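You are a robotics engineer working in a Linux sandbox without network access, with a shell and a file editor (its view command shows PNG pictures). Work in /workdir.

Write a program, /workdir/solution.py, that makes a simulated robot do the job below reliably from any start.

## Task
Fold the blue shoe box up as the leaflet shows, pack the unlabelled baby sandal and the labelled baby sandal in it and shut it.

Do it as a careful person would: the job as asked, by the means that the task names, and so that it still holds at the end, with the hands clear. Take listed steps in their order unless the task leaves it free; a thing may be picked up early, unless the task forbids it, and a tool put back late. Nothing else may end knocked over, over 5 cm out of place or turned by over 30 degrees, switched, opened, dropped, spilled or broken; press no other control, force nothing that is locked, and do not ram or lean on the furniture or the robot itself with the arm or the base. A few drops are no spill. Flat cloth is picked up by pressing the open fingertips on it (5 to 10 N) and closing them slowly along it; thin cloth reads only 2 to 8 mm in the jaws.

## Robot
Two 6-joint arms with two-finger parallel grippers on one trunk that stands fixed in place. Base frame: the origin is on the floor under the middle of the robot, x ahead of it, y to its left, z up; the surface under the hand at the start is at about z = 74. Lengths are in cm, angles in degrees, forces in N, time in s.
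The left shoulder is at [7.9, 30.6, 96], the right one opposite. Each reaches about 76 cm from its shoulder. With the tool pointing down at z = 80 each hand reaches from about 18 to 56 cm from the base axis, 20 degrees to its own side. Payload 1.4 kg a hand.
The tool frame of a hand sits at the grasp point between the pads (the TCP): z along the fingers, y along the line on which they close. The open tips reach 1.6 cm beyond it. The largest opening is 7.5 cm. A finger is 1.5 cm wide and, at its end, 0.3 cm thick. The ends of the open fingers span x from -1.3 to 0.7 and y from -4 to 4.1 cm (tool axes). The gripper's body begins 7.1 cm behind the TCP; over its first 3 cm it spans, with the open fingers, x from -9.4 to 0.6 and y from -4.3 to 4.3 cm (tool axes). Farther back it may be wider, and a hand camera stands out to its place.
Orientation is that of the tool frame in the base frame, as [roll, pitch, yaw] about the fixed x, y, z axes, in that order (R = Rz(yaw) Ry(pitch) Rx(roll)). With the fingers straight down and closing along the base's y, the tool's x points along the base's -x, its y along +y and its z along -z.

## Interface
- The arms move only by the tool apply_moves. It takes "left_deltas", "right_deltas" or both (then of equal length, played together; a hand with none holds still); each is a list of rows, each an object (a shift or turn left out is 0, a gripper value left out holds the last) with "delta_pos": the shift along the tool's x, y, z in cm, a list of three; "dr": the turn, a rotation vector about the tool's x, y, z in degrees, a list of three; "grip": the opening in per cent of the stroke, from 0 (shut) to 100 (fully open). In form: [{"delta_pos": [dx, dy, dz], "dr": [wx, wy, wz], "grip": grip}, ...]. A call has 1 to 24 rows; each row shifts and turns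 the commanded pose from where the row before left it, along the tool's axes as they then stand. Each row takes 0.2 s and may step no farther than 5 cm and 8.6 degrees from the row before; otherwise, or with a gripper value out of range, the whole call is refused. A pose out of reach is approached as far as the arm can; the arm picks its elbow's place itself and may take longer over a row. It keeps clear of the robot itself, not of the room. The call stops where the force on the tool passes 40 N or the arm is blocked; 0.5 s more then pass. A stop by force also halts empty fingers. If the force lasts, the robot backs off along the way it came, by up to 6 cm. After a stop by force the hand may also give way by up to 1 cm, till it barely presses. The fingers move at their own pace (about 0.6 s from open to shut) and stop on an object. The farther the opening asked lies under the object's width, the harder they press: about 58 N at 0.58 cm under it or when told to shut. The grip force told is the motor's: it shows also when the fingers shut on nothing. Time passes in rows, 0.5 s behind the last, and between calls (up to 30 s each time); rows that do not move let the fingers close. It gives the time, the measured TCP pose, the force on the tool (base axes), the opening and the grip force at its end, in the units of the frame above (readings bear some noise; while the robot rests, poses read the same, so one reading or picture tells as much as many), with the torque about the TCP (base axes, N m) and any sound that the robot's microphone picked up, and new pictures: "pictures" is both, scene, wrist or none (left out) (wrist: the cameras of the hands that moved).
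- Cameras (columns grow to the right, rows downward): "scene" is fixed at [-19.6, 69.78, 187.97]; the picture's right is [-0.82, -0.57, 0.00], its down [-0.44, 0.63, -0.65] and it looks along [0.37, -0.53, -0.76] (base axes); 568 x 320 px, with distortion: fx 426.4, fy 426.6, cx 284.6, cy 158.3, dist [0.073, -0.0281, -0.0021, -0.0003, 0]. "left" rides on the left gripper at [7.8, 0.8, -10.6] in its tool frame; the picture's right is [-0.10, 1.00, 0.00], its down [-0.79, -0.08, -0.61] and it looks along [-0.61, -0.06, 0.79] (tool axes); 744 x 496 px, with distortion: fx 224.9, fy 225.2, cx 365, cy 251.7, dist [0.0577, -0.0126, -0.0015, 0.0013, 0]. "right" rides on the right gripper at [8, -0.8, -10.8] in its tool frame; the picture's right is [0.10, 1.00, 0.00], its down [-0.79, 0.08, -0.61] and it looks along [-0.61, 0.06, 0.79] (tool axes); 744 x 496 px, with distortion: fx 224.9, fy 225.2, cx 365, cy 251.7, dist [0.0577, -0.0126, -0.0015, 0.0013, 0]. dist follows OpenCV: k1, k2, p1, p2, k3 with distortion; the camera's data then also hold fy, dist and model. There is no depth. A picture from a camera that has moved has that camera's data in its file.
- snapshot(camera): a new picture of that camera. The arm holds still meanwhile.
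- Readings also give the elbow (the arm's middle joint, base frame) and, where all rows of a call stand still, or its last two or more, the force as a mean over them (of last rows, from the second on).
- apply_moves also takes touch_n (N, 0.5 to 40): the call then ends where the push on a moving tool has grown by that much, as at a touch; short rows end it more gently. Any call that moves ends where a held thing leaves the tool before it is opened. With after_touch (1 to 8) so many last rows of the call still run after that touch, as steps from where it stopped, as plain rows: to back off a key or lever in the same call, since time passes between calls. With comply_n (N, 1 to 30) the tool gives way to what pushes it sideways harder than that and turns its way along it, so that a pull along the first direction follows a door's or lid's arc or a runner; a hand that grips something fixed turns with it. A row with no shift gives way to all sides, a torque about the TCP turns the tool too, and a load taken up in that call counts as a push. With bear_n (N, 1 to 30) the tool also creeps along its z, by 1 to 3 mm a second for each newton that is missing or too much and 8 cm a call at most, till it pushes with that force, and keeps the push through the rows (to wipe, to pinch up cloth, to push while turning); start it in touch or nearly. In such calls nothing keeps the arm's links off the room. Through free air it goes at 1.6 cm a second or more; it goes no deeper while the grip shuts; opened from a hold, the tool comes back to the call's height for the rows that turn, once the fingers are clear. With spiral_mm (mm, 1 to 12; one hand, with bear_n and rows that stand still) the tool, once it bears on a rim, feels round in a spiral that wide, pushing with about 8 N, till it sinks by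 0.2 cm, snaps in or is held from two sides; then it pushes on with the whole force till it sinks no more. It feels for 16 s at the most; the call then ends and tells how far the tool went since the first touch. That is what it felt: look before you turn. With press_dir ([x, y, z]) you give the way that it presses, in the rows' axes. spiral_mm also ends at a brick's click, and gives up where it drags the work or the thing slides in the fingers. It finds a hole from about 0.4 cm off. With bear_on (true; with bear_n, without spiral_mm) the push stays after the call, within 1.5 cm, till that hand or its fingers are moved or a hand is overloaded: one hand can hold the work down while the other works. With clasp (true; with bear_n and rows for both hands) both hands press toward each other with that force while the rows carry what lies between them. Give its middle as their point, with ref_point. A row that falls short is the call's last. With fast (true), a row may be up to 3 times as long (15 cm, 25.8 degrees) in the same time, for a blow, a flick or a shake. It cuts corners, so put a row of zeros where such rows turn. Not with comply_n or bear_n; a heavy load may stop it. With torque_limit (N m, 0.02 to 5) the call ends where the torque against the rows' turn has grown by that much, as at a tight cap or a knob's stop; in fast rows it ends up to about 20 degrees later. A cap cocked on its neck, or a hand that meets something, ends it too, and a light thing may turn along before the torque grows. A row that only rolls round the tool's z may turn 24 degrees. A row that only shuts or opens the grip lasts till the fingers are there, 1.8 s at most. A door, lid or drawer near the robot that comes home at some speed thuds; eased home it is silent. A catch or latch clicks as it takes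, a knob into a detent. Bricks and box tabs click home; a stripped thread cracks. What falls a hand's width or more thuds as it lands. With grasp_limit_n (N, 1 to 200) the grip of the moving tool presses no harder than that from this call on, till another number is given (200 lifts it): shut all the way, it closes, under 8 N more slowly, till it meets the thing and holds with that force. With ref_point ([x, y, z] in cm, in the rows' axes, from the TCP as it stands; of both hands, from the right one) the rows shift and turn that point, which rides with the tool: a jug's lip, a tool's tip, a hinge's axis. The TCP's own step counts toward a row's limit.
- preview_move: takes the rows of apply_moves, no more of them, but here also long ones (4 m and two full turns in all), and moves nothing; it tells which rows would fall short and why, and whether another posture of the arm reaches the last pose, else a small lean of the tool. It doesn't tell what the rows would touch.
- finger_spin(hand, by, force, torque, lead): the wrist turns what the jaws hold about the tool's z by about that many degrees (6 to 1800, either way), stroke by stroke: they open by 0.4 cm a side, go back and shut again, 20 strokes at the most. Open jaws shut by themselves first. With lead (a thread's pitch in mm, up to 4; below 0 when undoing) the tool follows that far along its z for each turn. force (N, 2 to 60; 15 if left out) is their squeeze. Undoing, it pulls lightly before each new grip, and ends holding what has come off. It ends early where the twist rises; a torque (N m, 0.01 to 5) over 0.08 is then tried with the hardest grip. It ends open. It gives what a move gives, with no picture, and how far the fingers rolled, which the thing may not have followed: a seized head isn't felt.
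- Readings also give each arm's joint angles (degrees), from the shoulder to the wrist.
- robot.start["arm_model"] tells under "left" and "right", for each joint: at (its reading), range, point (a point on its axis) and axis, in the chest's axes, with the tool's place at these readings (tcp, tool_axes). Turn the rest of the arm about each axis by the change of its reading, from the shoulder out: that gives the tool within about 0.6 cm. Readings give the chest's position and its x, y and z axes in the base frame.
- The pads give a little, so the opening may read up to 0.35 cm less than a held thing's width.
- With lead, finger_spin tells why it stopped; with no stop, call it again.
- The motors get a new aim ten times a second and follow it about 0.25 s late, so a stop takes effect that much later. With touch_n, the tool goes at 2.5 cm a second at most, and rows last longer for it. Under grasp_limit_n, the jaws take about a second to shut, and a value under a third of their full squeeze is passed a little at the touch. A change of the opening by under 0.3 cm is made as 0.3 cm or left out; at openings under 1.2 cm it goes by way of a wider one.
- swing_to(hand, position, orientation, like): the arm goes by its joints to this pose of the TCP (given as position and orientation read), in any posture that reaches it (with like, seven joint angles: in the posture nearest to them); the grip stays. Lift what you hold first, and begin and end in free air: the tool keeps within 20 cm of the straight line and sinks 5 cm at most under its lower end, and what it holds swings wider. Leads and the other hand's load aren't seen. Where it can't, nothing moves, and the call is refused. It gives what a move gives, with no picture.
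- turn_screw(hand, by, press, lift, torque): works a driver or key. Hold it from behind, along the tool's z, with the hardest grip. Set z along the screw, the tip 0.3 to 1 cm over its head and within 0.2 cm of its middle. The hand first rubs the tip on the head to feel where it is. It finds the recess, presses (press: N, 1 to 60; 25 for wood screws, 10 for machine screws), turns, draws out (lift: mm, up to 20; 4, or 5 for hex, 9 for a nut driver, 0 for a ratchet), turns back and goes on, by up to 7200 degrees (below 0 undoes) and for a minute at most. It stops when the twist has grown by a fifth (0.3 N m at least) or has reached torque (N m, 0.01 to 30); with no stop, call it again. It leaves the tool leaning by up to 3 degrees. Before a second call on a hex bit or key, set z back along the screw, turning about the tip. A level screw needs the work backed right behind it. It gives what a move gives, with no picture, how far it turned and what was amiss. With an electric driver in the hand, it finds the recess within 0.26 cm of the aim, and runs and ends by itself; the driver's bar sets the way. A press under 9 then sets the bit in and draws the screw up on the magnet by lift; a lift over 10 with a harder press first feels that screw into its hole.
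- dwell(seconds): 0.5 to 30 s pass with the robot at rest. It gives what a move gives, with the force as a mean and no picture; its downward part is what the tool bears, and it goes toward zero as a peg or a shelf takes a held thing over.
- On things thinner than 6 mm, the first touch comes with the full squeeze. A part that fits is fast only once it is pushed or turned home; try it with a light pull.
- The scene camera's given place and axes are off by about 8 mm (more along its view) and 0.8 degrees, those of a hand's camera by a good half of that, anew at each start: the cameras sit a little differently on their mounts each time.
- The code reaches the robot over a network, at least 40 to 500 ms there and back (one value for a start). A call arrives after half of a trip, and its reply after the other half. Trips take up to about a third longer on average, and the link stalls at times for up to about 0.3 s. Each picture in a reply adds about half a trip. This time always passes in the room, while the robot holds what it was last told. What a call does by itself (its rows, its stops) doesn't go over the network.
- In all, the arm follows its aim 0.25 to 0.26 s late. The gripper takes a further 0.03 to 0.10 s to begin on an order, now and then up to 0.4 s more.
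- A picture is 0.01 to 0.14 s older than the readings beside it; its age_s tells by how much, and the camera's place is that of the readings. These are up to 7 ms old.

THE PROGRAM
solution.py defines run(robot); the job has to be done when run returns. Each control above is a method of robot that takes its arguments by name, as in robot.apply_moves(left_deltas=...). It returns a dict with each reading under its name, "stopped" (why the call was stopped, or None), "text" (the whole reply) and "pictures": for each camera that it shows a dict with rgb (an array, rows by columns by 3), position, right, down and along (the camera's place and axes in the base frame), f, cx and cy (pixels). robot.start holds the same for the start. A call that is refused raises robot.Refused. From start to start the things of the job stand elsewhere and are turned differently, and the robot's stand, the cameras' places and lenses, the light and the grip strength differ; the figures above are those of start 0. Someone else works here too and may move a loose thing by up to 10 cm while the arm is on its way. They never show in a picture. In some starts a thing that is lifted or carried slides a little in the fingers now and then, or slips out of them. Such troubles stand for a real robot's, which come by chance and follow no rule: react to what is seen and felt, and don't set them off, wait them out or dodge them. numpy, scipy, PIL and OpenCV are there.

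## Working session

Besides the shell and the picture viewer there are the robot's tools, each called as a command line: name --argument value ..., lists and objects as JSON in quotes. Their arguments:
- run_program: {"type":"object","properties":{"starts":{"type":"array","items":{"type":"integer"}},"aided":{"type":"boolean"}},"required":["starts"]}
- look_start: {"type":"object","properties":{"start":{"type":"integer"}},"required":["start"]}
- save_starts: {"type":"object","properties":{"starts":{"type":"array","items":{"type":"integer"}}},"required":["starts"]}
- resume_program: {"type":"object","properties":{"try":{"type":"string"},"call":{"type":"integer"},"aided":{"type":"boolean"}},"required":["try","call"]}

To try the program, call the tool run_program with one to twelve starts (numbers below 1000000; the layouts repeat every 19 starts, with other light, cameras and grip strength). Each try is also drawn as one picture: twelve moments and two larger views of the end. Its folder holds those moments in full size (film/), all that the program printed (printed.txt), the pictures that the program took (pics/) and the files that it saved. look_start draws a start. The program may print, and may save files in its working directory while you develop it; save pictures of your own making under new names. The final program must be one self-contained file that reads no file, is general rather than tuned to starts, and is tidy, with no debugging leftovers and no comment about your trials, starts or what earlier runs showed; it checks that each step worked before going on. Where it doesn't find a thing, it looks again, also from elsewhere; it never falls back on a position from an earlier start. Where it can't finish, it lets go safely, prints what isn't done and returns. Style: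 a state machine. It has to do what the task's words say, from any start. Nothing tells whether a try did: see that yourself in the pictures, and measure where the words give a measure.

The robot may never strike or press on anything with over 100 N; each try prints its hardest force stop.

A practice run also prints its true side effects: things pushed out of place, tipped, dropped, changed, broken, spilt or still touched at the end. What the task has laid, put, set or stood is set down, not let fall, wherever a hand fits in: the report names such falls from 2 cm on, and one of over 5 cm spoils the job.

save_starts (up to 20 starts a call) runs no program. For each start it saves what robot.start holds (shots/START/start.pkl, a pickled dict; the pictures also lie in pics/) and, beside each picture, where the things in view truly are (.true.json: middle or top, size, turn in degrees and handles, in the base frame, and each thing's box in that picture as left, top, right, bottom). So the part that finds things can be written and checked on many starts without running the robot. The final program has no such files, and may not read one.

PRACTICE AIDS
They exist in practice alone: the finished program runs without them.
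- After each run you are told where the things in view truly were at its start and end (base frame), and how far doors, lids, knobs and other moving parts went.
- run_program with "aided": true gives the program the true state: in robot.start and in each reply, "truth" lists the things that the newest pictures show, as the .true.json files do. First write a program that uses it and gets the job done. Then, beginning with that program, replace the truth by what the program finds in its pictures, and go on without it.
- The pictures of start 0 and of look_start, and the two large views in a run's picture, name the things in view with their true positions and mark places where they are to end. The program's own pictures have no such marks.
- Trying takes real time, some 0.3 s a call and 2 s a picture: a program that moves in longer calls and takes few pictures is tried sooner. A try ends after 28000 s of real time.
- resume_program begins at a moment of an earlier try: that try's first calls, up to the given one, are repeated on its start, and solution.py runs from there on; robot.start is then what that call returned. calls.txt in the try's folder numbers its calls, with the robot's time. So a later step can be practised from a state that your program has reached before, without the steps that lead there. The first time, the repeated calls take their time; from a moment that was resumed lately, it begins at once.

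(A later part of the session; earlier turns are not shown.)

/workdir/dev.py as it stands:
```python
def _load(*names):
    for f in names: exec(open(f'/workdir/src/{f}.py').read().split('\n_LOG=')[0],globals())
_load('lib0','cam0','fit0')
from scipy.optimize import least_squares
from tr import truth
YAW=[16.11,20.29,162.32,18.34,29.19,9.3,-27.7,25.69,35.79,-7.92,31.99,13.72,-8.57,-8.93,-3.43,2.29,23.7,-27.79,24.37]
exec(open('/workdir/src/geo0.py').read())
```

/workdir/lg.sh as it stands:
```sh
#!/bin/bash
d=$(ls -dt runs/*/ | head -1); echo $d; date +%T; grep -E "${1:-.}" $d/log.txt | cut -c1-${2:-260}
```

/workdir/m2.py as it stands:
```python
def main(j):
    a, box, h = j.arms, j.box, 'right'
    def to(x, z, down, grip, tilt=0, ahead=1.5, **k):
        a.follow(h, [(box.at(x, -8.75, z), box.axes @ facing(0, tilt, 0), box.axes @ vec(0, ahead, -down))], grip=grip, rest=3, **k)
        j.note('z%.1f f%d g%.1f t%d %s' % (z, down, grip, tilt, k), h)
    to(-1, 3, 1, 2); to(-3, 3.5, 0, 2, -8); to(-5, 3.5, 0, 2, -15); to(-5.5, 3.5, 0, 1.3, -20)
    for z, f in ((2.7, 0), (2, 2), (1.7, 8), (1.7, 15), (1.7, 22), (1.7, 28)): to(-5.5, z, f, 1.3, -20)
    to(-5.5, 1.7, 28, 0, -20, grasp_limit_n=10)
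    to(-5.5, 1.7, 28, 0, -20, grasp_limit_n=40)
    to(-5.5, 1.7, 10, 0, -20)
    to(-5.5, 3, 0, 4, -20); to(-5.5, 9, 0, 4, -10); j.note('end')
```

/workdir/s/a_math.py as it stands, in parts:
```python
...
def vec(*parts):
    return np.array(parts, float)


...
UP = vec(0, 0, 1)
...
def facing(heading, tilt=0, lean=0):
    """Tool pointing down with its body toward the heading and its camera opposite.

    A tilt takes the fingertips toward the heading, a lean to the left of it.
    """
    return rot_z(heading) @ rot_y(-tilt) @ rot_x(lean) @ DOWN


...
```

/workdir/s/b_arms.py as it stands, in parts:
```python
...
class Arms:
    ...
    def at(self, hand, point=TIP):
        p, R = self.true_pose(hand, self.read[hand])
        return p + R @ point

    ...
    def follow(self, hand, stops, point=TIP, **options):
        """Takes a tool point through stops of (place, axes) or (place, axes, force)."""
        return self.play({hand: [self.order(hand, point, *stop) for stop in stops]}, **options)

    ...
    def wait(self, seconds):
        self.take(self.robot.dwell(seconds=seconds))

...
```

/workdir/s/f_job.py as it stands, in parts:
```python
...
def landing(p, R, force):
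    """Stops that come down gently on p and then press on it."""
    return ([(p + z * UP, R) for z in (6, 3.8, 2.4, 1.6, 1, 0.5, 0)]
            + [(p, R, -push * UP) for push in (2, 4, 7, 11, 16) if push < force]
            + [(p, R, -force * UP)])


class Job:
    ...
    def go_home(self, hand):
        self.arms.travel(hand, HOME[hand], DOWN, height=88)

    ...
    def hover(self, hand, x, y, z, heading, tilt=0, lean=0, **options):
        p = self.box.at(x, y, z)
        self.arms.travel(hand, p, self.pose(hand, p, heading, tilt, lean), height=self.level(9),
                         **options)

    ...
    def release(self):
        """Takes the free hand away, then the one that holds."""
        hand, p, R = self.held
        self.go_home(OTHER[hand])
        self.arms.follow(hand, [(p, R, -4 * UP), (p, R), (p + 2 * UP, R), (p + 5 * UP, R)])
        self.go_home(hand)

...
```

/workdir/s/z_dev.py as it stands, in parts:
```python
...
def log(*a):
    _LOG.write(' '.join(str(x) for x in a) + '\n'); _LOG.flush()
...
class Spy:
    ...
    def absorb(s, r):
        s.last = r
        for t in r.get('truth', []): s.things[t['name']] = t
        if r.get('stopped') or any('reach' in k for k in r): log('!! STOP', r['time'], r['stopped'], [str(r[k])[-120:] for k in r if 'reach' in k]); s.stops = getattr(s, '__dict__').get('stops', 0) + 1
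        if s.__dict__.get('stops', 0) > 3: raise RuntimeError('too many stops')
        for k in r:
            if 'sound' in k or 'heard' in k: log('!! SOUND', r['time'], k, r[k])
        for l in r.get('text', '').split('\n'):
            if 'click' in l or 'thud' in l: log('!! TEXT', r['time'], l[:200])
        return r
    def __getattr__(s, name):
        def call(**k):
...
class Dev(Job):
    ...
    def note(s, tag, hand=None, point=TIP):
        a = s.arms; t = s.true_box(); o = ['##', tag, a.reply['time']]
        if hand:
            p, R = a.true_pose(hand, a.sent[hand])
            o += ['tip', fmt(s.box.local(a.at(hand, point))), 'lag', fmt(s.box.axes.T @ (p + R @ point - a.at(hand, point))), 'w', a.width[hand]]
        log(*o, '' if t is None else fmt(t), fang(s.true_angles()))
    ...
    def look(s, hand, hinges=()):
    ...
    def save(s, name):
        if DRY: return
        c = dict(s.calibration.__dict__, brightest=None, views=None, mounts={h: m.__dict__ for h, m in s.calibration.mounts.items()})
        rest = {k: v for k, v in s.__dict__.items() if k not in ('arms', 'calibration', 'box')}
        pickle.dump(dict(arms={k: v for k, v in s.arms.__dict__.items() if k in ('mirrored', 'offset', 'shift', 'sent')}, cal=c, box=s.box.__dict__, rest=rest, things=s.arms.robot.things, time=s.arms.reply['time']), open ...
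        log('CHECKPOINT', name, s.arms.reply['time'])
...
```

View /workdir/runs/049_start15/film.png

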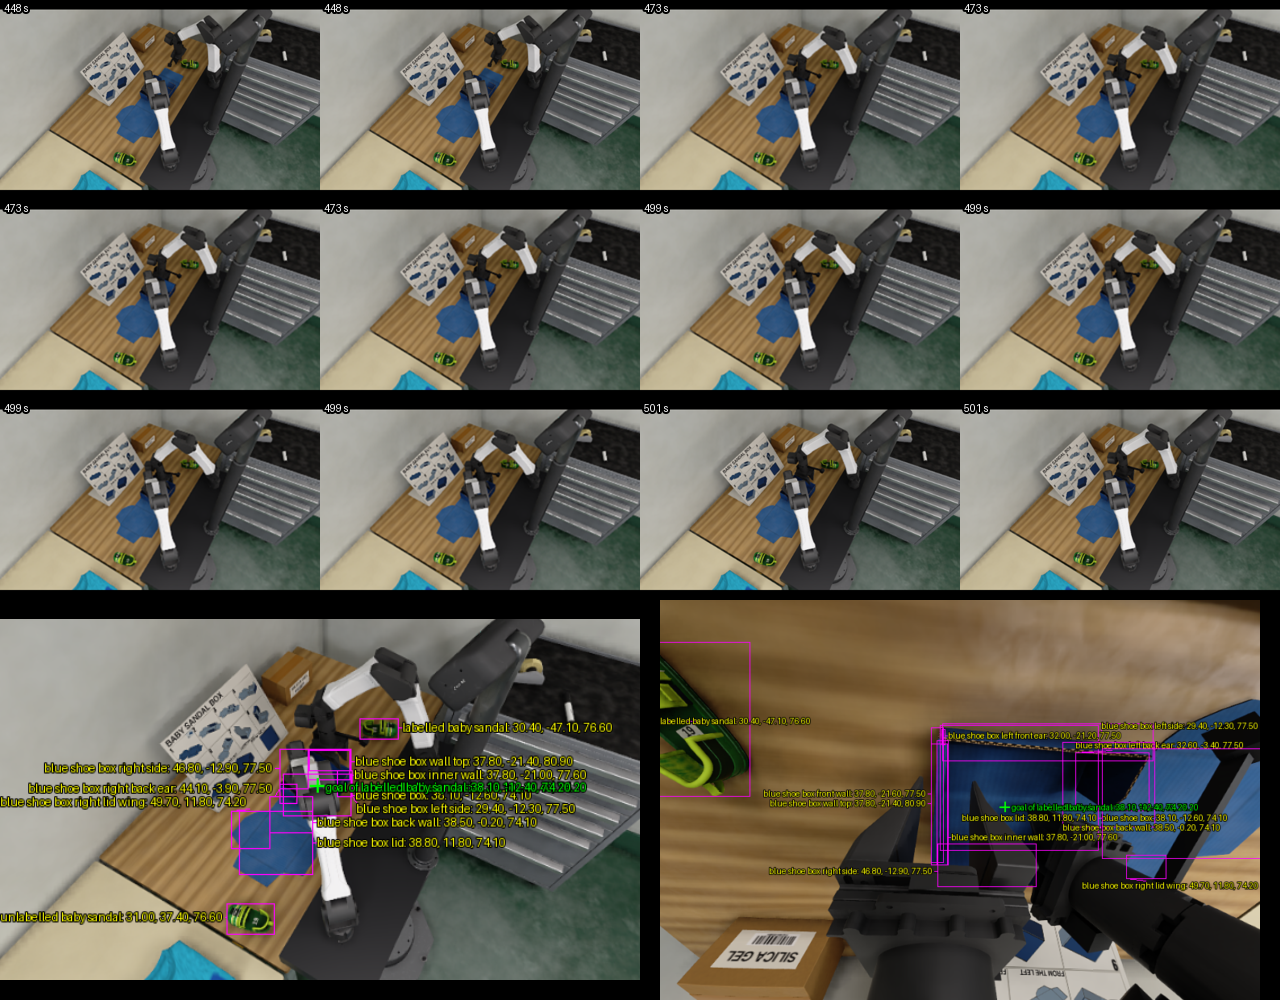

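```bash
cd /workdir && ls runs/049_start15/ runs/049_start15/film; tail -18 runs/049_start15/calls.txt | cut -c1-220; cat runs/049_start15/printed.txt | head -20; cat m1.py; cat mk.py dry.py
```

```text
runs/049_start15/:
calls.txt
film
film.png
log.txt
printed.txt
solution.py

runs/049_start15/film:
00_448s.png
01_448s.png
02_473s.png
03_473s.png
04_473s.png
05_473s.png
06_499s.png
07_499s.png
08_499s.png
09_499s.png
10_501s.png
11_501s.png
181 473.0 s apply_moves
182 474.2 s apply_moves
183 475.9 s apply_moves
184 477.4 s apply_moves
185 479.0 s apply_moves
186 480.7 s apply_moves
187 482.8 s apply_moves
188 484.3 s apply_moves
189 485.9 s apply_moves
190 487.5 s apply_moves
191 489.1 s apply_moves
192 490.6 s apply_moves
193 492.2 s apply_moves
194 493.8 s apply_moves
195 495.4 s apply_moves
196 497.1 s apply_moves
197 498.7 s apply_moves
198 500.5 s apply_moves
def main(j):
    for h in SIDE: j.go_home(h)
    j.stand_up('near side', *STANCES['near side'][2:]); j.fold_panel('far side')
    j.save('sides')
    j.fold_ears(); j.save('ears')
    st = Stroke('right', (0, -9.05), (0, -22.8), -90, 15)
    j.hold(Hold('left', -0.5, 4.5, -10, 20, -14))
    j.look_at(st, [])
    ok = j.pry(st, 5.5); j.note('pried %s' % ok)
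    st = Stroke('right', (0, -9.05), (0, -22.7), 0)
    j.look_at(st, ['front wall'])
    j.save('ajar_front')
    j.roll_front('right')
    j.look('right')
    j.save('front')
import sys,base64,pickle,glob,re
# mk.py 'python body of main(j)' [run checkpoint]
body=sys.argv[1]; state='None'
if body.endswith('.py'): body=open(body).read()
else: body='def main(j):\n'+''.join('    '+l+'\n' for l in body.split('\n'))
if len(sys.argv)>2:
    run,name=sys.argv[2:4]; run=glob.glob(f'runs/{run}*')[0]; b=open(f'{run}/{name}.ck','rb').read(); state=repr(base64.b64encode(b).decode()); t=pickle.loads(b)['time']
    print(run,[l.strip() for l in open(f'{run}/calls.txt') if abs(float(l.split()[1])-t)<0.06])
open('solution.py','w').write(''.join(open(f).read() for f in sorted(glob.glob('s/[a-z]_*.py')))+f'STATE={state}\n'+body)
import sys,os,pickle,numpy as np,base64,warnings
from scipy.spatial.transform import Rotation as Rot
warnings.simplefilter('ignore')
os.makedirs('/tmp/dry',exist_ok=True); src=open('/workdir/solution.py').read(); os.chdir('/tmp/dry')
G={}; exec(compile(src,'/workdir/solution.py','exec'),G); st=int(sys.argv[1]) if len(sys.argv)>1 else 15
LIM=float(sys.argv[2]) if len(sys.argv)>2 else 1.5
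sys.path.insert(0,'/workdir'); from tr import truth
import dev as D
SEQ={}
def dry_angle(j,n):
    k=SEQ[n]=SEQ.get(n,-1)+1
    seq=[12 if j.box.angles[n]<20 else 83,86] if "side" in n or "wing" in n else [0,78]
    return seq[min(k,len(seq)-1)]
G['DRY']=dry_angle
A=G['Arms']; order=A.order
class Pose(tuple): pass
def noforce(s,hand,point,p,R,force=None):
    o=Pose(order(s,hand,point,p,R,force*np.array([1,1,0]) if os.environ.get('SLIP') and force is not None else None))
    o.forced=order(s,hand,point,p,R,force); return o
A.order=noforce
from scipy.spatial import cKDTree
def linkgap(a,b):
    cut=lambda S:(S[0][S[1]>=9],S[1][S[1]>=9])
    return min(D.gap(cut(a),b),D.gap(a,cut(b)))
play=A.play; LAST={}
def checked(s,paths,**k):
    w=(9,); b=99
    for goals in list(zip(*paths.values()))[::-2][::-1]:
        for h,g in zip(paths,goals): LAST[h]=getattr(g,'forced',g)
        S={h:D.arm_skin(h,*LAST.get(h,s.sent[h]),s.width[h]) for h in ('left','right')}; w=min(w,linkgap(*S.values()))
        for h in paths: X,I=S[h]; b=min(b,X[(I<9)&(X[:,2]<84.5),0].min(initial=99))
    if b<18: print(where(),'| command body %.1f'%b)
    if w[0]<LIM+1: print(where(),'| command',float(w[0]),w[1:])
    return play(s,paths,**k)
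A.play=checked
def where():
    f=sys._getframe(); o=[]
    while f:
        if f.f_code.co_filename.endswith('solution.py') and isinstance(f.f_locals.get('self'),G['Job']): o.append(f.f_code.co_name+':'+str(f.f_lineno)+(' '+str(f.f_locals['name']) if 'name' in f.f_locals and not o else ''))
        f=f.f_back
    return ' < '.join(o[:3])
GRID={n:(lambda g:np.vstack([g[(g@P.normals.T<=P.limits).all(1)],P.rim]))(np.array([[x,y,0] for x in np.arange(-15.3,15.4,.6) for y in np.arange(-23,39,.6)])) for n,P in G['PANELS'].items()}
def cardtree():
    b=G['JOB'].box
    if b is None: return cKDTree(np.zeros((1,3)))
    return cKDTree(np.vstack([(GRID[n]@R.T+p)@b.axes.T+b.origin for n,(p,R) in G['panel_frames'](b.angles).items()]))
class Mock:
    class Refused(Exception): pass
    def __init__(s):
        s.start=pickle.load(open(f'/workdir/shots/{st}/start.pkl','rb')); s.start['truth']=list(truth(st).values()); s.t=0; s.n=0
        s.P={h:(np.array(s.start[h+'_position']),D.rpy(s.start[h+'_orientation'])) for h in ('left','right')}; s.w={'left':7.5,'right':7.5}
        if G.get('STATE'):
            d=pickle.loads(base64.b64decode(G['STATE'])); s.P=dict(d['arms']['sent']); s.start['truth']=list(d['things'].values()); s.start=s.reply()
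    def reply(s):
        r=dict(s.start); s.t+=.6; s.n+=1; r['time']=round(s.t,1)
        for h,(p,R) in s.P.items():
            r[h+'_position']=list(p); r[h+'_orientation']=list(Rot.from_matrix(R).as_euler('xyz',degrees=True)); r[h+'_width']=s.w[h]
        return r
    def swing_to(s,hand,position,orientation): s.P[hand]=(np.array(position),D.rpy(orientation)); return s.reply()
    def snapshot(s,camera): return s.reply()
    def dwell(s,seconds): s.t+=seconds; return s.reply()
    def apply_moves(s,**k):
        worst=(9,); cw=(9,); K=cardtree(); body=99; low=99; mq=99; a=G['JOB'].arms
        N=max(len(k.get(h+'_deltas',[])) for h in s.P); assert N<=24
        for i in range(N):
            for h in s.P:
                if h+'_deltas' not in k: continue
                r=k[h+'_deltas'][i]; p,R=s.P[h]; d=np.array(r.get('delta_pos',[0,0,0.])); w=np.array(r.get('dr',[0,0,0.]))
                assert np.linalg.norm(d)<=5 and np.linalg.norm(w)<=8.6,(d,w)
                s.P[h]=(p+R@d,R@Rot.from_rotvec(np.radians(w)).as_matrix()); s.w[h]=r.get('grip',s.w[h]/.075)*.075
                mq=min(mq,G['joint_margin'](G['inverse'](h,*s.P[h])))
            if i%2==0 or i==N-1:
                S={h:D.arm_skin(h,*(s.P[h] if a.mirrored else a.true_pose(h,s.P[h])),s.w[h]) for h in s.P}
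                worst=min(worst,D.gap(*S.values())+(i,))
                for h in S:
                    if h+'_deltas' in k:
                        X,I=S[h]; m=(I<9)&(X[:,2]<84.5)
                        if m.any(): body=min(body,X[m,0].min())
                        m=(I!=0)&(I!=2); d=K.query(X[m],distance_upper_bound=3)[0]; cw=min(cw,(round(d.min(),1),h,D.PART[I[m][d.argmin()]]))
                        low=min(low,X[(I>3)|(I==1)|(I==3),2].min())
        o=[]
        if worst[0]<LIM: o.append(f'hands {float(worst[0])} {worst[1:]}')
        if cw[0]<1.2: o.append(f'card {float(cw[0])} {cw[1:]}')
        if body<17.3: o.append(f'body x={body:.1f}')
        if low<76: o.append(f'low z={low:.1f}')
        if mq<3: o.append(f'joint {mq:.1f}')
        if o: print(where(),'|',*o)
        s.t+=.2*N
        return s.reply()
m=Mock()
try: G['run'](m); print('dry ok',m.n,'calls',round(m.t),'s')
except Exception:
    import traceback; print(traceback.format_exc()[-900:])
```

```bash
cd /workdir && python3 - <<'E'
s=open('s/z_dev.py').read()
old=s[s.index("        for k in r:\n            if 'sound'"):s.index("        return r\n    def __getattr__")]
new='''        for k in r:
            if not k.startswith(('left_', 'right_', 'chest')) and k not in ('time', 'stopped', 'text', 'pictures', 'truth', 'arm_model'): log('!! KEY', r['time'], k, str(r[k])[:150])
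        for l in r.get('text', '').split('\\n'):
            if l.strip() and not l.startswith(('left_', 'right_', 'chest', 'time', 'truth')): log('!! TEXT', r['time'], l[:200])
'''
open('s/z_dev.py','w').write(s.replace(old,new))
E
cat >> m2.py <<'E'
    j.save('latched')
    j.release(); j.note('released')
    j.hover('right', 0, -4, 11, -90, 0, grip=7.5, rest=2); j.look('right')
    j.hover('left', 0, 4, 13, -60, 25, grip=7.5, rest=2); j.look('left')
    a.wait(20); j.look('left'); j.note('later')
E
python3 mk.py m2.py 048 rolled && python3 dry.py 15
```

```text
runs/048_start15 ['183 475.9 s apply_moves']
 | card 1.0 ('right', 'f2up')
 | card 0.3 ('right', 'f2up')
 | card 0.1 ('right', 'f2up')
 | card 0.1 ('right', 'f2up')
 | card 0.1 ('right', 'f2up')
 | card 0.1 ('right', 'f2up')
 | card 0.1 ('right', 'f2up')
 | card 0.1 ('right', 'f2up')
 | card 0.1 ('right', 'f2up')
 | card 0.1 ('right', 'f2up')
 | card 0.1 ('right', 'f2up')
 | card 0.5 ('right', 'plate')
release:816 | card 0.0 ('left', 'plate') low z=73.0
hover:800 | command 2.0 ('phi', 'q5')
hover:800 | hands 0.0 ('plate', 'cam', 14)
dry ok 22 calls 59 s
```

```bash
cd /workdir && sed -i "s/j.look('right')$/j.look('right'); j.go_home('right')/" m2.py && python3 mk.py m2.py 048 rolled && python3 dry.py 15 | tail -4
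```

```text
runs/048_start15 ['183 475.9 s apply_moves']
 | card 0.1 ('right', 'f2up')
 | card 0.5 ('right', 'plate')
release:816 | card 0.0 ('left', 'plate') low z=73.0
dry ok 23 calls 63 s
```

resume_program --try "048_start15" --call 183 --aided true

```text
start 15: the program ran to its end; ended at 514 s after 20 calls; force stops 0; side effects: none; picture: runs/050_start15/film.png
truly, at the start (base frame, cm): blue shoe box middle [36.0, -11.9, 74.1], turned 2.0 degrees; unlabelled baby sandal middle [31.0, 37.4, 76.6], turned -78.0 degrees; blue shoe box inside top [36.0, -11.7, 74.2], turned 2.0 degrees; labelled baby sandal middle [30.4, -47.1, 76.6], turned 114.0 degrees; folded child t-shirt middle [35.1, 60.8, 79.1], turned -90.0 degrees; blue shoe box lid flap middle [34.5, 23.9, 74.1], turned to 0.0 degrees (shut 90.0, open 0.0); folded child t-shirt middle [35.3, 61.5, 77.1], turned -89.0 degrees; folded child t-shirt middle [34.1, 60.9, 75.0], turned -91.0 degrees; tape dispenser middle [-7.0, -73.0, 99.6], turned -160.0 degrees; blue shoe box lid middle [35.0, 12.5, 74.1], turned to -0.0 degrees (shut 90.0, open 0.0); blue shoe box left lid wing middle [24.1, 12.4, 74.1], turned to -0.0 degrees (shut 90.0, open 0.0); blue shoe box inner wall middle [36.8, -31.4, 74.1], turned to -0.0 degrees (shut 90.0, open 0.0); blue shoe box left front ear middle [24.5, -24.1, 74.1], turned to -0.0 degrees (shut 90.0, open 0.0); blue shoe box wall top middle [36.6, -27.9, 74.1], turned to -0.0 degrees (shut 90.0, open 0.0); blue shoe box right lid wing middle [45.8, 13.3, 74.1], turned to 0.0 degrees (shut 90.0, open 0.0); blue shoe box front wall middle [36.5, -24.3, 74.1], turned to -0.0 degrees (shut 90.0, open 0.0)
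truly, at the end (base frame, cm): blue shoe box middle [38.1, -12.6, 74.1], turned -2.0 degrees; unlabelled baby sandal middle [31.0, 37.4, 76.6], turned -78.0 degrees; blue shoe box inside top [38.1, -12.5, 74.2], turned -2.0 degrees; labelled baby sandal middle [30.4, -47.1, 76.6], turned 114.0 degrees; blue shoe box wall top middle [37.8, -21.4, 80.8], turned to 76.2 degrees (shut 90.0, open 0.0); blue shoe box inner wall middle [37.8, -21.1, 77.6], turned to 103.0 degrees (shut 90.0, open 0.0); blue shoe box front wall middle [37.8, -21.7, 77.5], turned to 89.7 degrees (shut 90.0, open 0.0); blue shoe box left front ear middle [32.1, -21.2, 77.5], turned to 89.6 degrees (shut 90.0, open 0.0); blue shoe box right front ear middle [43.6, -21.6, 77.5], turned to 89.6 degrees (shut 90.0, open 0.0); blue shoe box left side middle [29.4, -12.3, 77.5], turned to 88.7 degrees (shut 90.0, open 0.0); blue shoe box right side middle [46.8, -12.9, 77.5], turned to 88.7 degrees (shut 90.0, open 0.0); blue shoe box left back ear middle [32.6, -3.5, 77.5], turned to 86.5 degrees (shut 90.0, open 0.0); blue shoe box right back ear middle [44.1, -3.9, 77.5], turned to 87.8 degrees (shut 90.0, open 0.0); blue shoe box back wall middle [38.5, -0.2, 74.1], turned to 0.0 degrees (shut 90.0, open 0.0); folded child t-shirt middle [35.1, 60.8, 79.1], turned -90.0 degrees; blue shoe box lid flap middle [39.2, 23.2, 74.1], turned to 0.0 degrees (shut 90.0, open 0.0)
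truly, parts that move: blue shoe box lid flap turns from 90 (shut) to 0 (open) degrees: 0 at the start, 0 to 0 on the way, 0 at the end; blue shoe box lid turns from 90 (shut) to 0 (open) degrees: -0 at the start, -0.1 to -0 on the way, -0 at the end; blue shoe box left lid wing turns from 90 (shut) to 0 (open) degrees: -0 at the start, -0 to 1 on the way, 0.9 at the end; blue shoe box inner wall turns from 90 (shut) to 0 (open) degrees: -0 at the start, -0 to 107.4 on the way, 103 at the end; blue shoe box left front ear turns from 90 (shut) to 0 (open) degrees: -0 at the start, -0 to 90.8 on the way, 89.6 at the end; blue shoe box wall top turns from 90 (shut) to 0 (open) degrees: -0 at the start, -0 to 76.2 on the way, 76.2 at the end; blue shoe box right lid wing turns from 90 (shut) to 0 (open) degrees: 0 at the start, 0 to 1.1 on the way, 1 at the end; blue shoe box front wall turns from 90 (shut) to 0 (open) degrees: -0 at the start, -0 to 90.4 on the way, 89.7 at the end
```

```bash
cd /workdir && ./lg.sh '##|!!|CHECK|look' 220 | cut -c1-200 | head -60
```

```text
runs/050_start15/
04:26:37
!! KEY 475.9 right joints allow a turn about the tool's z of [100.0, -40.0]
!! TEXT 475.9 right joints allow a turn about the tool's z of: [100.0, -40.0]
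!! KEY 477.4 right joints allow a turn about the tool's z of [100.0, -50.0]
!! TEXT 477.4 right joints allow a turn about the tool's z of: [100.0, -50.0]
## z3.0 f1 g2.0 t0 {} 477.4 tip (-1.2 -8.3 2.7) lag (0.3 0.2 0.2) w 1.88 (38.0 -12.6 -2.0 0.0) IW=96 NFE=90 WT=70 FW=89 FFE=90 NS=88 NBE=86 FBE=88 FS=88
!! KEY 479.0 right joints allow a turn about the tool's z of [100.0, -140.0]
!! TEXT 479.0 right joints allow a turn about the tool's z of: [100.0, -140.0]
## z3.5 f0 g2.0 t-8 {} 479.0 tip (-1.7 -8.2 3.1) lag (-1.2 0.1 0.4) w 1.9 (38.0 -12.6 -2.0 0.0) IW=97 NFE=90 WT=69 FW=89 FFE=90 NS=88 NBE=86 FBE=88 FS=88
!! KEY 480.7 right joints allow a turn about the tool's z of [100.0, -140.0]
!! TEXT 480.7 right joints allow a turn about the tool's z of: [100.0, -140.0]
## z3.5 f0 g2.0 t-15 {} 480.7 tip (-2.5 -8.1 3.3) lag (-2.4 0.1 0.2) w 1.9 (38.0 -12.6 -2.0 0.0) IW=99 NFE=90 WT=66 FW=89 FFE=90 NS=88 NBE=86 FBE=88 FS=88
!! KEY 482.2 right joints allow a turn about the tool's z of [100.0, -130.0]
!! TEXT 482.2 right joints allow a turn about the tool's z of: [100.0, -130.0]
## z3.5 f0 g1.3 t-20 {} 482.2 tip (-3.5 -8.3 3.3) lag (-1.9 0.2 0.2) w 1.34 (38.0 -12.6 -2.0 0.0) IW=106 NFE=90 WT=67 FW=90 FFE=90 NS=88 NBE=86 FBE=88 FS=88
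!! KEY 483.8 right joints allow a turn about the tool's z of [100.0, -130.0]
!! TEXT 483.8 right joints allow a turn about the tool's z of: [100.0, -130.0]
## z2.7 f0 g1.3 t-20 {} 483.8 tip (-3.9 -8.3 2.8) lag (-1.5 0.3 -0.1) w 1.32 (38.0 -12.6 -2.0 0.0) IW=107 NFE=90 WT=66 FW=90 FFE=90 NS=88 NBE=86 FBE=88 FS=88
!! KEY 485.4 right joints allow a turn about the tool's z of [100.0, -130.0]
!! TEXT 485.4 right joints allow a turn about the tool's z of: [100.0, -130.0]
## z2.0 f2 g1.3 t-20 {} 485.4 tip (-4.1 -8.3 2.2) lag (-0.9 0.3 -0.7) w 1.32 (38.0 -12.6 -2.0 0.0) IW=107 NFE=90 WT=68 FW=90 FFE=90 NS=88 NBE=86 FBE=88 FS=88
!! KEY 487.0 right joints allow a turn about the tool's z of [90.0, -130.0]
!! TEXT 487.0 right joints allow a turn about the tool's z of: [90.0, -130.0]
## z1.7 f8 g1.3 t-20 {} 487.0 tip (-3.9 -8.3 2.0) lag (0.1 0.3 -2.2) w 1.32 (38.0 -12.6 -2.0 0.0) IW=102 NFE=90 WT=72 FW=90 FFE=90 NS=88 NBE=86 FBE=88 FS=89
!! KEY 488.6 right joints allow a turn about the tool's z of [80.0, -130.0]
!! TEXT 488.6 right joints allow a turn about the tool's z of: [80.0, -130.0]
## z1.7 f15 g1.3 t-20 {} 488.6 tip (-3.8 -8.3 1.9) lag (1.3 0.3 -3.7) w 1.32 (38.0 -12.6 -2.0 0.0) IW=102 NFE=90 WT=72 FW=90 FFE=90 NS=88 NBE=86 FBE=88 FS=89
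!! KEY 490.7 right joints allow a turn about the tool's z of [90.0, -130.0]
!! TEXT 490.7 right joints allow a turn about the tool's z of: [90.0, -130.0]
## z1.7 f22 g1.3 t-20 {} 490.7 tip (-3.6 -8.4 1.6) lag (2.5 0.4 -4.9) w 1.3 (38.0 -12.6 -2.0 0.0) IW=103 NFE=90 WT=72 FW=90 FFE=90 NS=88 NBE=86 FBE=88 FS=89
!! KEY 492.2 right joints allow a turn about the tool's z of [100.0, -130.0]
!! TEXT 492.2 right joints allow a turn about the tool's z of: [100.0, -130.0]
## z1.7 f28 g1.3 t-20 {} 492.2 tip (-3.5 -8.4 1.5) lag (3.6 0.5 -5.9) w 1.3 (38.0 -12.6 -2.0 0.0) IW=104 NFE=91 WT=71 FW=90 FFE=90 NS=88 NBE=86 FBE=88 FS=89
!! KEY 494.0 right joints allow a turn about the tool's z of [100.0, -130.0]
!! TEXT 494.0 right joints allow a turn about the tool's z of: [100.0, -130.0]
## z1.7 f28 g0.0 t-20 {'grasp_limit_n': 10} 494.0 tip (-3.5 -8.5 1.4) lag (3.6 0.6 -5.9) w 1.2 (38.1 -12.6 -2.0 0.0) IW=105 NFE=91 WT=71 FW=90 FFE=90 NS=88 NBE=86 FBE=88 FS=89
!! KEY 495.6 right joints allow a turn about the tool's z of [100.0, -130.0]
!! TEXT 495.6 right joints allow a turn about the tool's z of: [100.0, -130.0]
## z1.7 f28 g0.0 t-20 {'grasp_limit_n': 40} 495.6 tip (-3.5 -8.7 1.4) lag (3.6 0.8 -5.9) w 0.78 (38.1 -12.6 -2.0 0.0) IW=106 NFE=90 WT=74 FW=90 FFE=90 NS=89 NBE=86 FBE=88 FS=89
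!! KEY 497.4 right joints allow a turn about the tool's z of [90.0, -130.0]
!! TEXT 497.4 right joints allow a turn about the tool's z of: [90.0, -130.0]
## z1.7 f10 g0.0 t-20 {} 497.4 tip (-3.5 -8.7 1.6) lag (0.1 0.7 -2.3) w 0.78 (38.1 -12.6 -2.0 0.0) IW=106 NFE=90 WT=74 FW=90 FFE=90 NS=89 NBE=86 FBE=88 FS=89
!! KEY 498.9 right joints allow a turn about the tool's z of [100.0, -130.0]
!! TEXT 498.9 right joints allow a turn about the tool's z of: [100.0, -130.0]
## z3.0 f0 g4.0 t-20 {} 498.9 tip (-5.4 -8.2 2.9) lag (0.0 0.1 0.2) w 3.98 (38.1 -12.6 -2.0 0.0) IW=103 NFE=90 WT=76 FW=90 FFE=90 NS=89 NBE=86 FBE=88 FS=89
!! KEY 500.7 right joints allow a turn about the tool's z of [100.0, -140.0]
!! TEXT 500.7 right joints allow a turn about the tool's z of: [100.0, -140.0]
## z9.0 f0 g4.0 t-10 {} 500.7 tip (-5.5 -8.0 8.7) lag (0.1 -0.0 0.3) w 3.98 (38.1 -12.6 -2.0 0.0) IW=103 NFE=90 WT=76 FW=90 FFE=90 NS=89 NBE=86 FBE=88 FS=89
## end 500.7 (38.1 -12.6 -2.0 0.0) IW=103 NFE=90 WT=76 FW=90 FFE=90 NS=89 NBE=86 FBE=88 FS=89
CHECKPOINT latched 500.7
!! KEY 502.9 right joints allow a turn about the tool's z of [140.0, -100.0]
!! TEXT 502.9 right joints allow a turn about the tool's z of: [140.0, -100.0]
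!! KEY 504.9 left joints allow a turn about the tool's z of [150.0, -80.0]
!! TEXT 504.9 left joints allow a turn about the tool's z of: [150.0, -80.0]
!! KEY 509.5 left joints allow a turn about the tool's z of [100.0, -150.0]
!! TEXT 509.5 left joints allow a turn about the tool's z of: [100.0, -150.0]
## released 509.5 (38.1 -12.6 -2.0 0.0) IW=103 NFE=90 WT=76 FW=90 FFE=90 NS=89 NBE=86 FBE=88 FS=89
!! KEY 513.8 right joints allow a turn about the tool's z of [10.0, -230.0]
!! TEXT 513.8 right joints allow a turn about the tool's z of: [10.0, -230.0]
```

```bash
cd /workdir && tail -12 runs/050_start15/log.txt | cut -c1-200; sed -i "s/if not k.startswith(('left_', 'right_', 'chest'))/if not k.startswith(('left_', 'right_', 'chest', 'left joints', 'right joints'))/; s/not l.startswith(('left_', 'right_', 'chest', 'time', 'truth'))/not l.startswith(('left_', 'right_', 'chest', 'time', 'truth', 'left joints', 'right joints'))/" s/z_dev.py; ls runs/050_start15 runs/050_start15/pics; cat s/d_fit.py
```

```text
!! KEY 513.8 right joints allow a turn about the tool's z of [10.0, -230.0]
!! TEXT 513.8 right joints allow a turn about the tool's z of: [10.0, -230.0]
!! EXC shot(camera=real)['pictures'][real]
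           ~~~~~~~~~~~~~~~~~~~^^^^^^^^^^^^^
  File "solution.py", line 1078, in call
    return s.absorb(getattr(s.r, name)(**k))
           ~~~~~~~~^^^^^^^^^^^^^^^^^^^^^^^^^
  File "solution.py", line 1071, in absorb
    if not k.startswith(('left_', 'right_', 'chest')) and k not in ('time', 'stopped', 'text', 'pictures', 'truth', 'arm_model'): log('!! KEY', r['time'], k, str(r[k])[:150])
                                                                                                                                                ~^^^^^^^^
KeyError: 'time'

runs/050_start15:
calls.txt
film
film.png
latched.ck
log.txt
pics
printed.txt
solution.py

runs/050_start15/pics:
252_right.json
252_right.png

# ---------------------------------------------------------------- seeing the box

def colour_levels(rgb):
    """How much bluer than red each pixel is, plainly and relative to its brightness."""
    red, blue = rgb[..., 0].astype(np.float32), rgb[..., 2].astype(np.float32)
    return blue - red, (blue - red) / (blue + red + 12)


def sample(image, pixels):
    pixels = pixels.astype(np.float32)
    return cv2.remap(image, pixels[..., 0], pixels[..., 1], cv2.INTER_LINEAR,
                     borderMode=cv2.BORDER_CONSTANT, borderValue=np.nan)


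def nearest_card(frames, origin, rays):
    return np.min([PANELS[name].distances(frame, origin, rays)
                   for name, frame in frames.items()], 0)


def rim_points(camera, name, frame):
    """A panel's rim as the camera sees it, with the way across the rim at each point."""
    (p, R), panel = frame, PANELS[name]
    points, outs = p + panel.rim @ R.T, panel.rim_normals @ R.T
    across = np.cross(points - camera.p, np.cross(outs, R[:, 2]))
    across *= (np.sign((across * outs).sum(1)) / (np.linalg.norm(across, axis=1) + 1e-9))[:, None]
    return points + np.outer(np.sign(across @ R[:, 2]), R[:, 2]) * CARD / 2, across


def image_normals(camera, points, across):
    along = camera.project(points + 0.01 * np.cross(across, points - camera.p) / 20)
    pixels = camera.project(points)
    normals = (along - pixels)[:, ::-1] * vec(1, -1)
    normals /= np.linalg.norm(normals, axis=1, keepdims=True) + 1e-12
    sense = np.sign(((camera.project(points + 0.01 * across) - pixels) * normals).sum(1))
    return pixels, normals * sense[:, None]


def silhouette(camera, frames):
    """The rim points that have no card behind them, their way out and their panels."""
    rims = [rim_points(camera, name, frame) for name, frame in frames.items()]
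    points, across = (np.vstack(part) for part in zip(*rims))
    owners = np.repeat(list(frames), [len(rim[0]) for rim in rims])
    rays = points - camera.p
    beside = rays + across * 0.02 * np.linalg.norm(rays, axis=1, keepdims=True)
    free = np.isinf(nearest_card(frames, camera.p, beside)) & (rays @ camera.R[:, 2] > 3)
    return points[free], across[free], owners[free]


def find_edges(levels, pixels, normals, reach):
    """How far along each normal the blue ends on the table, and whether it does."""
    steps, gap = np.arange(-reach - 4, reach + 4.01, 0.5), 6
    plain, ratio = (sample(level, pixels[:, None] + steps[:, None] * normals[:, None])
                    for level in levels)
    crossing = (ratio[:, :-2 * gap] > 0.25) & (ratio[:, 2 * gap:] < -0.15)
    drop = np.nan_to_num(plain[:, gap - 2:-gap - 2] - plain[:, gap + 2:2 - gap]) * crossing
    drop *= np.exp(-0.5 * (steps[gap:-gap] / (0.8 * reach)) ** 2)
    best, rows = drop.argmax(1), np.arange(len(drop))
    window = plain[rows[:, None], best[:, None] + np.arange(2 * gap + 1)]
    share = np.clip((window - window[:, -1:]) / (window[:, :1] - window[:, -1:] + 1e-6), 0, 1)
    offsets = steps[best] + 0.5 * (share.sum(1) - 0.5)
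    return offsets, (drop[rows, best] > 8) & np.isfinite(offsets)


class Fit:
    """Camera pose and hinge angles that lay the box's silhouette on a picture.

    The camera is in the box frame; `spread` is the covariance of its shift and turn.
    """

    def __init__(self, rgb, camera, angles, spread, slack, reaches):
        levels = colour_levels(rgb)
        prior = np.diag([0] * 6 + [slack.get(name, 0.3) ** -2 for name in HINGES])
        prior[:6, :6] = np.linalg.inv(spread)
        self.change, self.count, self.error = np.zeros(len(prior)), 0, np.inf
        for reach in (*reaches, None):
            self.camera = camera.moved(self.change)
            self.angles = {name: angles[name] + more for name, more in zip(HINGES, self.change[6:])}
            if reach:
                self.refine(levels, prior, reach)

    def refine(self, levels, prior, reach):
        camera, frames = self.camera, panel_frames(self.angles)
        points, across, owners = silhouette(camera, frames)
        pixels, normals = image_normals(camera, points, across)
        offsets, found = find_edges(levels, pixels, normals, reach)
        self.count = found.sum()
        if self.count < 10:
            return
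        points, pixels, normals = points[found], pixels[found], normals[found]
        offsets, owners = offsets[found], owners[found]
        slope = np.column_stack([((camera.project(points + 1e-3 * e) - pixels) * normals).sum(1)
                                 for e in np.eye(3)]) / 1e-3
        columns = [-slope, -np.radians(np.cross(points - camera.p, slope))]
        for name in HINGES:
            (p, R), panel = frames[name], PANELS[name]
            motion = np.radians(np.cross(R @ panel.axis, points - p - R @ panel.hinge))
            columns.append((motion * slope).sum(1)
                           * np.isin(owners, [n for n in PANELS if carries(name, n)]))
        jacobian, scale, step = np.column_stack(columns), max(reach / 5, 0.6), 0 * self.change
        for _ in range(4):
            misses = jacobian @ step - offsets
            weights = 1 / (scale ** 2 + misses ** 2)
            self.sureness = jacobian.T @ (jacobian * weights[:, None]) + prior
            step = step - np.linalg.solve(self.sureness, jacobian.T @ (weights * misses)
                                          + prior @ (self.change + step))
        self.change = self.change + step
        self.error = np.sqrt(np.minimum((jacobian @ step - offsets) ** 2, 4).mean())


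# ---------------------------------------------------------------- calibrating the arms

OPEN_TIPS = np.array([[0.7, 3.9, 1.45], [0.7, -3.9, 1.45]])


def find_fingertip(bright, guess):
    """The pixel of a dark fingertip's point near the guess, or None."""
    x0, y0 = int(guess[0]) - 24, int(guess[1]) - 24
    patch = cv2.GaussianBlur(bright[y0:y0 + 48, x0:x0 + 48].astype(np.float32), (0, 0), 0.6)
    patch = cv2.resize(patch, None, fx=4, fy=4, interpolation=cv2.INTER_CUBIC)
    dark = np.percentile(patch[-24:], 12)
    behind = cv2.dilate(cv2.medianBlur(np.clip(patch, 0, 255).astype(np.uint8), 9),
                        np.ones((25, 25)))
    mask = patch < dark + np.maximum(0.5 * (behind - dark), 14)
    count, labels, stats, _ = cv2.connectedComponentsWithStats(mask.astype(np.uint8))
    rising = [k for k in range(1, count) if stats[k, 1] + stats[k, 3] == 192 and stats[k, 4] > 500]
    if not rising:
        return None
    finger = max(rising, key=lambda k: stats[k, 4])
    top = stats[finger, 1]
    columns = np.nonzero(labels[top + 4:top + 24] == finger)[1]
    if not (8 < top < 160 and 200 < len(columns) < 900):
        return None
    return vec(x0 + (columns.mean() + 0.5) / 4 - 0.5, y0 + top / 4 - 0.5)


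class Calibration:
    """Finds joint offsets, camera mounts and the table's height from views of the flat blank."""

    LIKELY = vec(1.2, 3, 3, 3.5, 2, 3.5, 0.45, 0.45, 0.45, 0.45, 0.45, 0.45)
    VIEW_NOISE = np.diag(vec(0.15, 0.15, 0.12, 0.25, 0.25, 0.17) ** 2)

    def __init__(self, arms):
        self.errors = {hand: np.zeros(12) for hand in SIDE}
        self.mounts, self.brightest, self.views, self.places, self.table = {}, {}, [], [], 74.0
        for hand in SIDE:
            rgb, camera = arms.seen(arms.robot.start['pictures'][arms.real(hand)])
            start = arms.reflect(read_pose(arms.robot.start, arms.real(hand)))
            self.mounts[hand], self.brightest[hand] = camera.within(*start), rgb.max(2)

    def camera(self, hand, joints, errors=None):
        errors = self.errors[hand] if errors is None else errors
        return self.mounts[hand].moved(errors[6:]).on(*forward(hand, joints + errors[:6]))

    def add_view(self, hand, joints, rgb):
        """Takes in a view of the blank at its latest place, made with open jaws."""
        x, y, yaw = self.places[-1]
        camera = self.camera(hand, joints).within(vec(x, y, self.table), rot_z(yaw))
        fit = Fit(rgb, camera, dict.fromkeys(HINGES, 0), np.diag(vec(3, 3, 3, 8, 8, 8) ** 2), {},
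                  (40, 30, 20, 14, 8, 5, 3, 3))
        self.brightest[hand] = np.maximum(self.brightest[hand], rgb.max(2))
        good = fit.count > 70 and fit.error < 0.9
        if good:
            spread = 4 * np.linalg.inv(fit.sureness)[:6, :6] + self.VIEW_NOISE
            self.views.append((hand, joints, len(self.places) - 1, fit.camera,
                               np.linalg.inv(np.linalg.cholesky(spread))))
        return good

    def solve(self):
        tips = {hand: [find_fingertip(self.brightest[hand], pixel)
                       for pixel in self.mounts[hand].project(OPEN_TIPS)] for hand in SIDE}

        def unpack(values):
            return dict(zip(SIDE, values[:24].reshape(2, 12))), values[24], values[25:].reshape(-1, 3)

        def misses(values):
            errors, table, places = unpack(values)
            parts = [[(table - 74) / 0.3], ((places - self.places) / vec(10, 10, 30)).ravel()]
            for hand in SIDE:
                expected = self.mounts[hand].moved(errors[hand][6:]).project(OPEN_TIPS)
                parts += [errors[hand] / self.LIKELY]
                parts += [(a - b) / 0.4 for a, b in zip(expected, tips[hand]) if b is not None]
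            for hand, joints, index, seen, weight in self.views:
                x, y, yaw = places[index]
                camera = self.camera(hand, joints, errors[hand]).within(vec(x, y, table), rot_z(yaw))
                parts.append(weight @ np.r_[camera.p - seen.p, to_rotvec(camera.R @ seen.R.T)])
            return np.concatenate(parts)

        guess = np.r_[self.errors['left'], self.errors['right'], self.table, np.ravel(self.places)]
        best = least_squares(misses, guess, loss='soft_l1', f_scale=2, max_nfev=15)
        self.errors, self.table, places = unpack(best.x)
        self.places = list(places)
```

```bash
cd /workdir && sed -i "s/log('!! KEY', r\['time'\], k/log('!! KEY', r.get('time'), k/; s/log('!! TEXT', r\['time'\], l/log('!! TEXT', r.get('time'), l/; s/        for k in r:$/        for k in r if 'time' in r else ():/; s/for l in r.get('text', '').split('\\\\n'):/for l in r.get('text', '').split('\\\\n') if 'time' in r else ():/" s/z_dev.py && sed -n 17,26p s/z_dev.py
```

```text
        if r.get('stopped') or any('reach' in k for k in r): log('!! STOP', r['time'], r['stopped'], [str(r[k])[-120:] for k in r if 'reach' in k]); s.stops = getattr(s, '__dict__').get('stops', 0) + 1
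        if s.__dict__.get('stops', 0) > 3: raise RuntimeError('too many stops')
        for k in r if 'time' in r else ():
            if not k.startswith(('left_', 'right_', 'chest', 'left joints', 'right joints')) and k not in ('time', 'stopped', 'text', 'pictures', 'truth', 'arm_model'): log('!! KEY', r.get('time'), k, str(r[k])[:150])
        for l in r.get('text', '').split('\n') if 'time' in r else ():
            if l.strip() and not l.startswith(('left_', 'right_', 'chest', 'time', 'truth', 'left joints', 'right joints')): log('!! TEXT', r.get('time'), l[:200])
        return r
    def __getattr__(s, name):
        def call(**k):
            s.n += 1
```

View /workdir/runs/050_start15/pics/252_right.png

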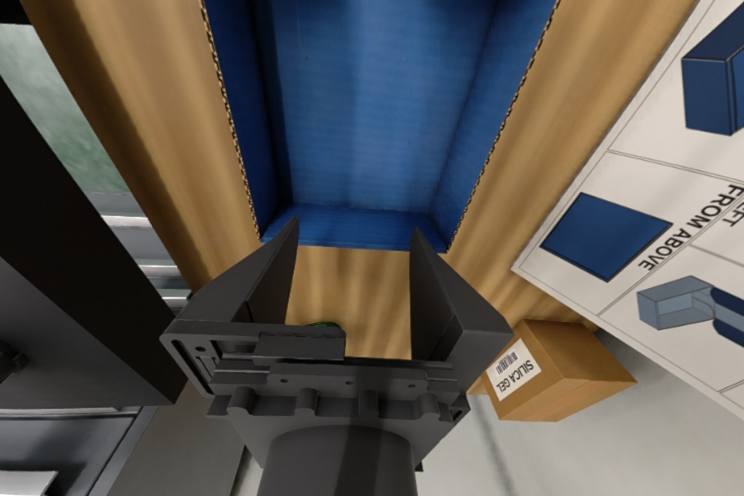

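```bash
cd /workdir && cat > m2.py <<'E'
def main(j):
    a, box, h = j.arms, j.box, 'right'
    def to(x, z, down, grip, tilt=0, ahead=1.5, **k):
        a.follow(h, [(box.at(x, -8.75, z), box.axes @ facing(0, tilt, 0), box.axes @ vec(0, ahead, -down))], grip=grip, rest=3, **k)
        j.note('z%.1f f%d g%.1f t%d %s' % (z, down, grip, tilt, k), h)
    to(-1, 3, 1, 3); to(-5.5, 3.5, 0, 3, -20); to(-5.5, 3.5, 0, 1.5, -20)
    for z, f in ((2.7, 0), (2, 2), (1.7, 8), (1.7, 14)): to(-5.5, z, f, 1.5, -20)
    to(-5.5, 1.7, 14, 0, -20, grasp_limit_n=20)
    to(-5.5, 1.7, 14, 0, -20, grasp_limit_n=40)
    to(-5.5, 1.7, 14, 0, -20, grasp_limit_n=6)
    to(-5.5, 1.7, 24, 0, -20, grasp_limit_n=6)
    to(-5.5, 1.7, 24, 2, -20, grasp_limit_n=200)
    to(-5.5, 1.7, 10, 2, -20)
    to(-5.5, 3, 0, 4, -20); to(-5.5, 9, 0, 4, -10); j.note('end')
    j.save('latched')
    j.hover('right', 0, -8.75, 12, -90, 0, grip=7.5, rest=2); j.look('right')
    p, R = box.at(0, -8.75, 6.8), box.axes @ facing(-90)
    a.follow(h, landing(p, R, 2)[1:], rest=2); j.note('top 2', h)
    for f in (6, 10, 16, 22, 28): a.follow(h, [(p, R, -f * UP)], rest=3); j.note('top %d' % f, h)
    a.follow(h, [(p, R, -5 * UP), (p, R), (p + 2 * UP, R), (p + 5 * UP, R)], rest=2); j.note('off', h)
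    j.release(); j.note('released')
    j.hover('left', 0, 4, 13, -60, 25, grip=7.5, rest=2); j.look('left')
    j.save('front')
E
python3 mk.py m2.py 048 rolled && python3 dry.py 15 | tail -6
```

```text
runs/048_start15 ['183 475.9 s apply_moves']
 | command 1.2 ('phi', 'cam')
 | command 0.9 ('phi', 'cam')
 | command 1.4 ('phi', 'cam')
 | command 1.9 ('phi', 'cam')
release:816 | card 0.0 ('left', 'plate') low z=73.0
dry ok 28 calls 52 s
```

```bash
cd /workdir && python3 - <<'E'
s=open('m2.py').read()
s=s.replace("    j.release(); j.note('released')\n","    j.go_home('right')\n").replace("    j.save('latched')\n","    j.release(); j.note('released'); j.save('latched')\n")
open('m2.py','w').write(s)
E
python3 mk.py m2.py 048 rolled && python3 dry.py 15 | tail -4
```

```text
runs/048_start15 ['183 475.9 s apply_moves']
 | card 0.2 ('right', 'f2up')
 | card 0.5 ('right', 'plate')
release:816 | card 0.0 ('left', 'plate') low z=73.0
dry ok 29 calls 54 s
```

resume_program --try "048_start15" --call 183 --aided true

```text
start 15: the program ran to its end; ended at 536 s after 30 calls; force stops 0; side effects: none; picture: runs/051_start15/film.png
truly, at the start (base frame, cm): blue shoe box middle [36.0, -11.9, 74.1], turned 2.0 degrees; unlabelled baby sandal middle [31.0, 37.4, 76.6], turned -78.0 degrees; blue shoe box inside top [36.0, -11.7, 74.2], turned 2.0 degrees; labelled baby sandal middle [30.4, -47.1, 76.6], turned 114.0 degrees; folded child t-shirt middle [35.1, 60.8, 79.1], turned -90.0 degrees; blue shoe box lid flap middle [34.5, 23.9, 74.1], turned to 0.0 degrees (shut 90.0, open 0.0); folded child t-shirt middle [35.3, 61.5, 77.1], turned -89.0 degrees; folded child t-shirt middle [34.1, 60.9, 75.0], turned -91.0 degrees; tape dispenser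 middle [-7.0, -73.0, 99.6], turned -160.0 degrees; blue shoe box lid middle [35.0, 12.5, 74.1], turned to -0.0 degrees (shut 90.0, open 0.0); blue shoe box left lid wing middle [24.1, 12.4, 74.1], turned to -0.0 degrees (shut 90.0, open 0.0); blue shoe box inner wall middle [36.8, -31.4, 74.1], turned to -0.0 degrees (shut 90.0, open 0.0); blue shoe box left front ear middle [24.5, -24.1, 74.1], turned to -0.0 degrees (shut 90.0, open 0.0); blue shoe box wall top middle [36.6, -27.9, 74.1], turned to -0.0 degrees (shut 90.0, open 0.0); blue shoe box right lid wing middle [45.8, 13.3, 74.1], turned to 0.0 degrees (shut 90.0, open 0.0); blue shoe box front wall middle [36.5, -24.3, 74.1], turned to -0.0 degrees (shut 90.0, open 0.0)
truly, at the end (base frame, cm): blue shoe box middle [38.0, -12.6, 74.1], turned -2.0 degrees; unlabelled baby sandal middle [31.0, 37.4, 76.6], turned -78.0 degrees; blue shoe box inside top [38.0, -12.4, 74.2], turned -2.0 degrees; labelled baby sandal middle [30.4, -47.1, 76.6], turned 114.0 degrees; blue shoe box right back ear middle [44.1, -3.9, 77.5], turned to 87.8 degrees (shut 90.0, open 0.0); blue shoe box left back ear middle [32.6, -3.4, 77.5], turned to 86.5 degrees (shut 90.0, open 0.0); blue shoe box right side middle [46.7, -12.9, 77.5], turned to 89.2 degrees (shut 90.0, open 0.0); blue shoe box left side middle [29.4, -12.3, 77.5], turned to 89.2 degrees (shut 90.0, open 0.0); blue shoe box wall top middle [37.7, -21.4, 80.8], turned to 89.8 degrees (shut 90.0, open 0.0); blue shoe box back wall middle [38.5, -0.2, 74.1], turned to 0.0 degrees (shut 90.0, open 0.0); blue shoe box inner wall middle [37.8, -21.0, 77.5], turned to 89.5 degrees (shut 90.0, open 0.0); blue shoe box front wall middle [37.7, -21.7, 77.5], turned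 to 89.6 degrees (shut 90.0, open 0.0); blue shoe box right front ear middle [43.5, -21.6, 77.5], turned to 89.6 degrees (shut 90.0, open 0.0); blue shoe box left front ear middle [32.0, -21.2, 77.5], turned to 89.6 degrees (shut 90.0, open 0.0); blue shoe box lid middle [38.8, 11.8, 74.1], turned to -0.0 degrees (shut 90.0, open 0.0); blue shoe box right lid wing middle [49.7, 11.8, 74.2], turned to 1.0 degrees (shut 90.0, open 0.0)
truly, parts that move: blue shoe box lid flap turns from 90 (shut) to 0 (open) degrees: 0 at the start, 0 to 0 on the way, 0 at the end; blue shoe box lid turns from 90 (shut) to 0 (open) degrees: -0 at the start, -0.1 to -0 on the way, -0 at the end; blue shoe box left lid wing turns from 90 (shut) to 0 (open) degrees: -0 at the start, -0 to 1 on the way, 0.9 at the end; blue shoe box inner wall turns from 90 (shut) to 0 (open) degrees: -0 at the start, -0 to 108 on the way, 89.5 at the end; blue shoe box left front ear turns from 90 (shut) to 0 (open) degrees: -0 at the start, -0 to 90.5 on the way, 89.6 at the end; blue shoe box wall top turns from 90 (shut) to 0 (open) degrees: -0 at the start, -0 to 89.9 on the way, 89.8 at the end; blue shoe box right lid wing turns from 90 (shut) to 0 (open) degrees: 0 at the start, 0 to 1.1 on the way, 1 at the end; blue shoe box front wall turns from 90 (shut) to 0 (open) degrees: -0 at the start, -0 to 90.4 on the way, 89.6 at the end
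```

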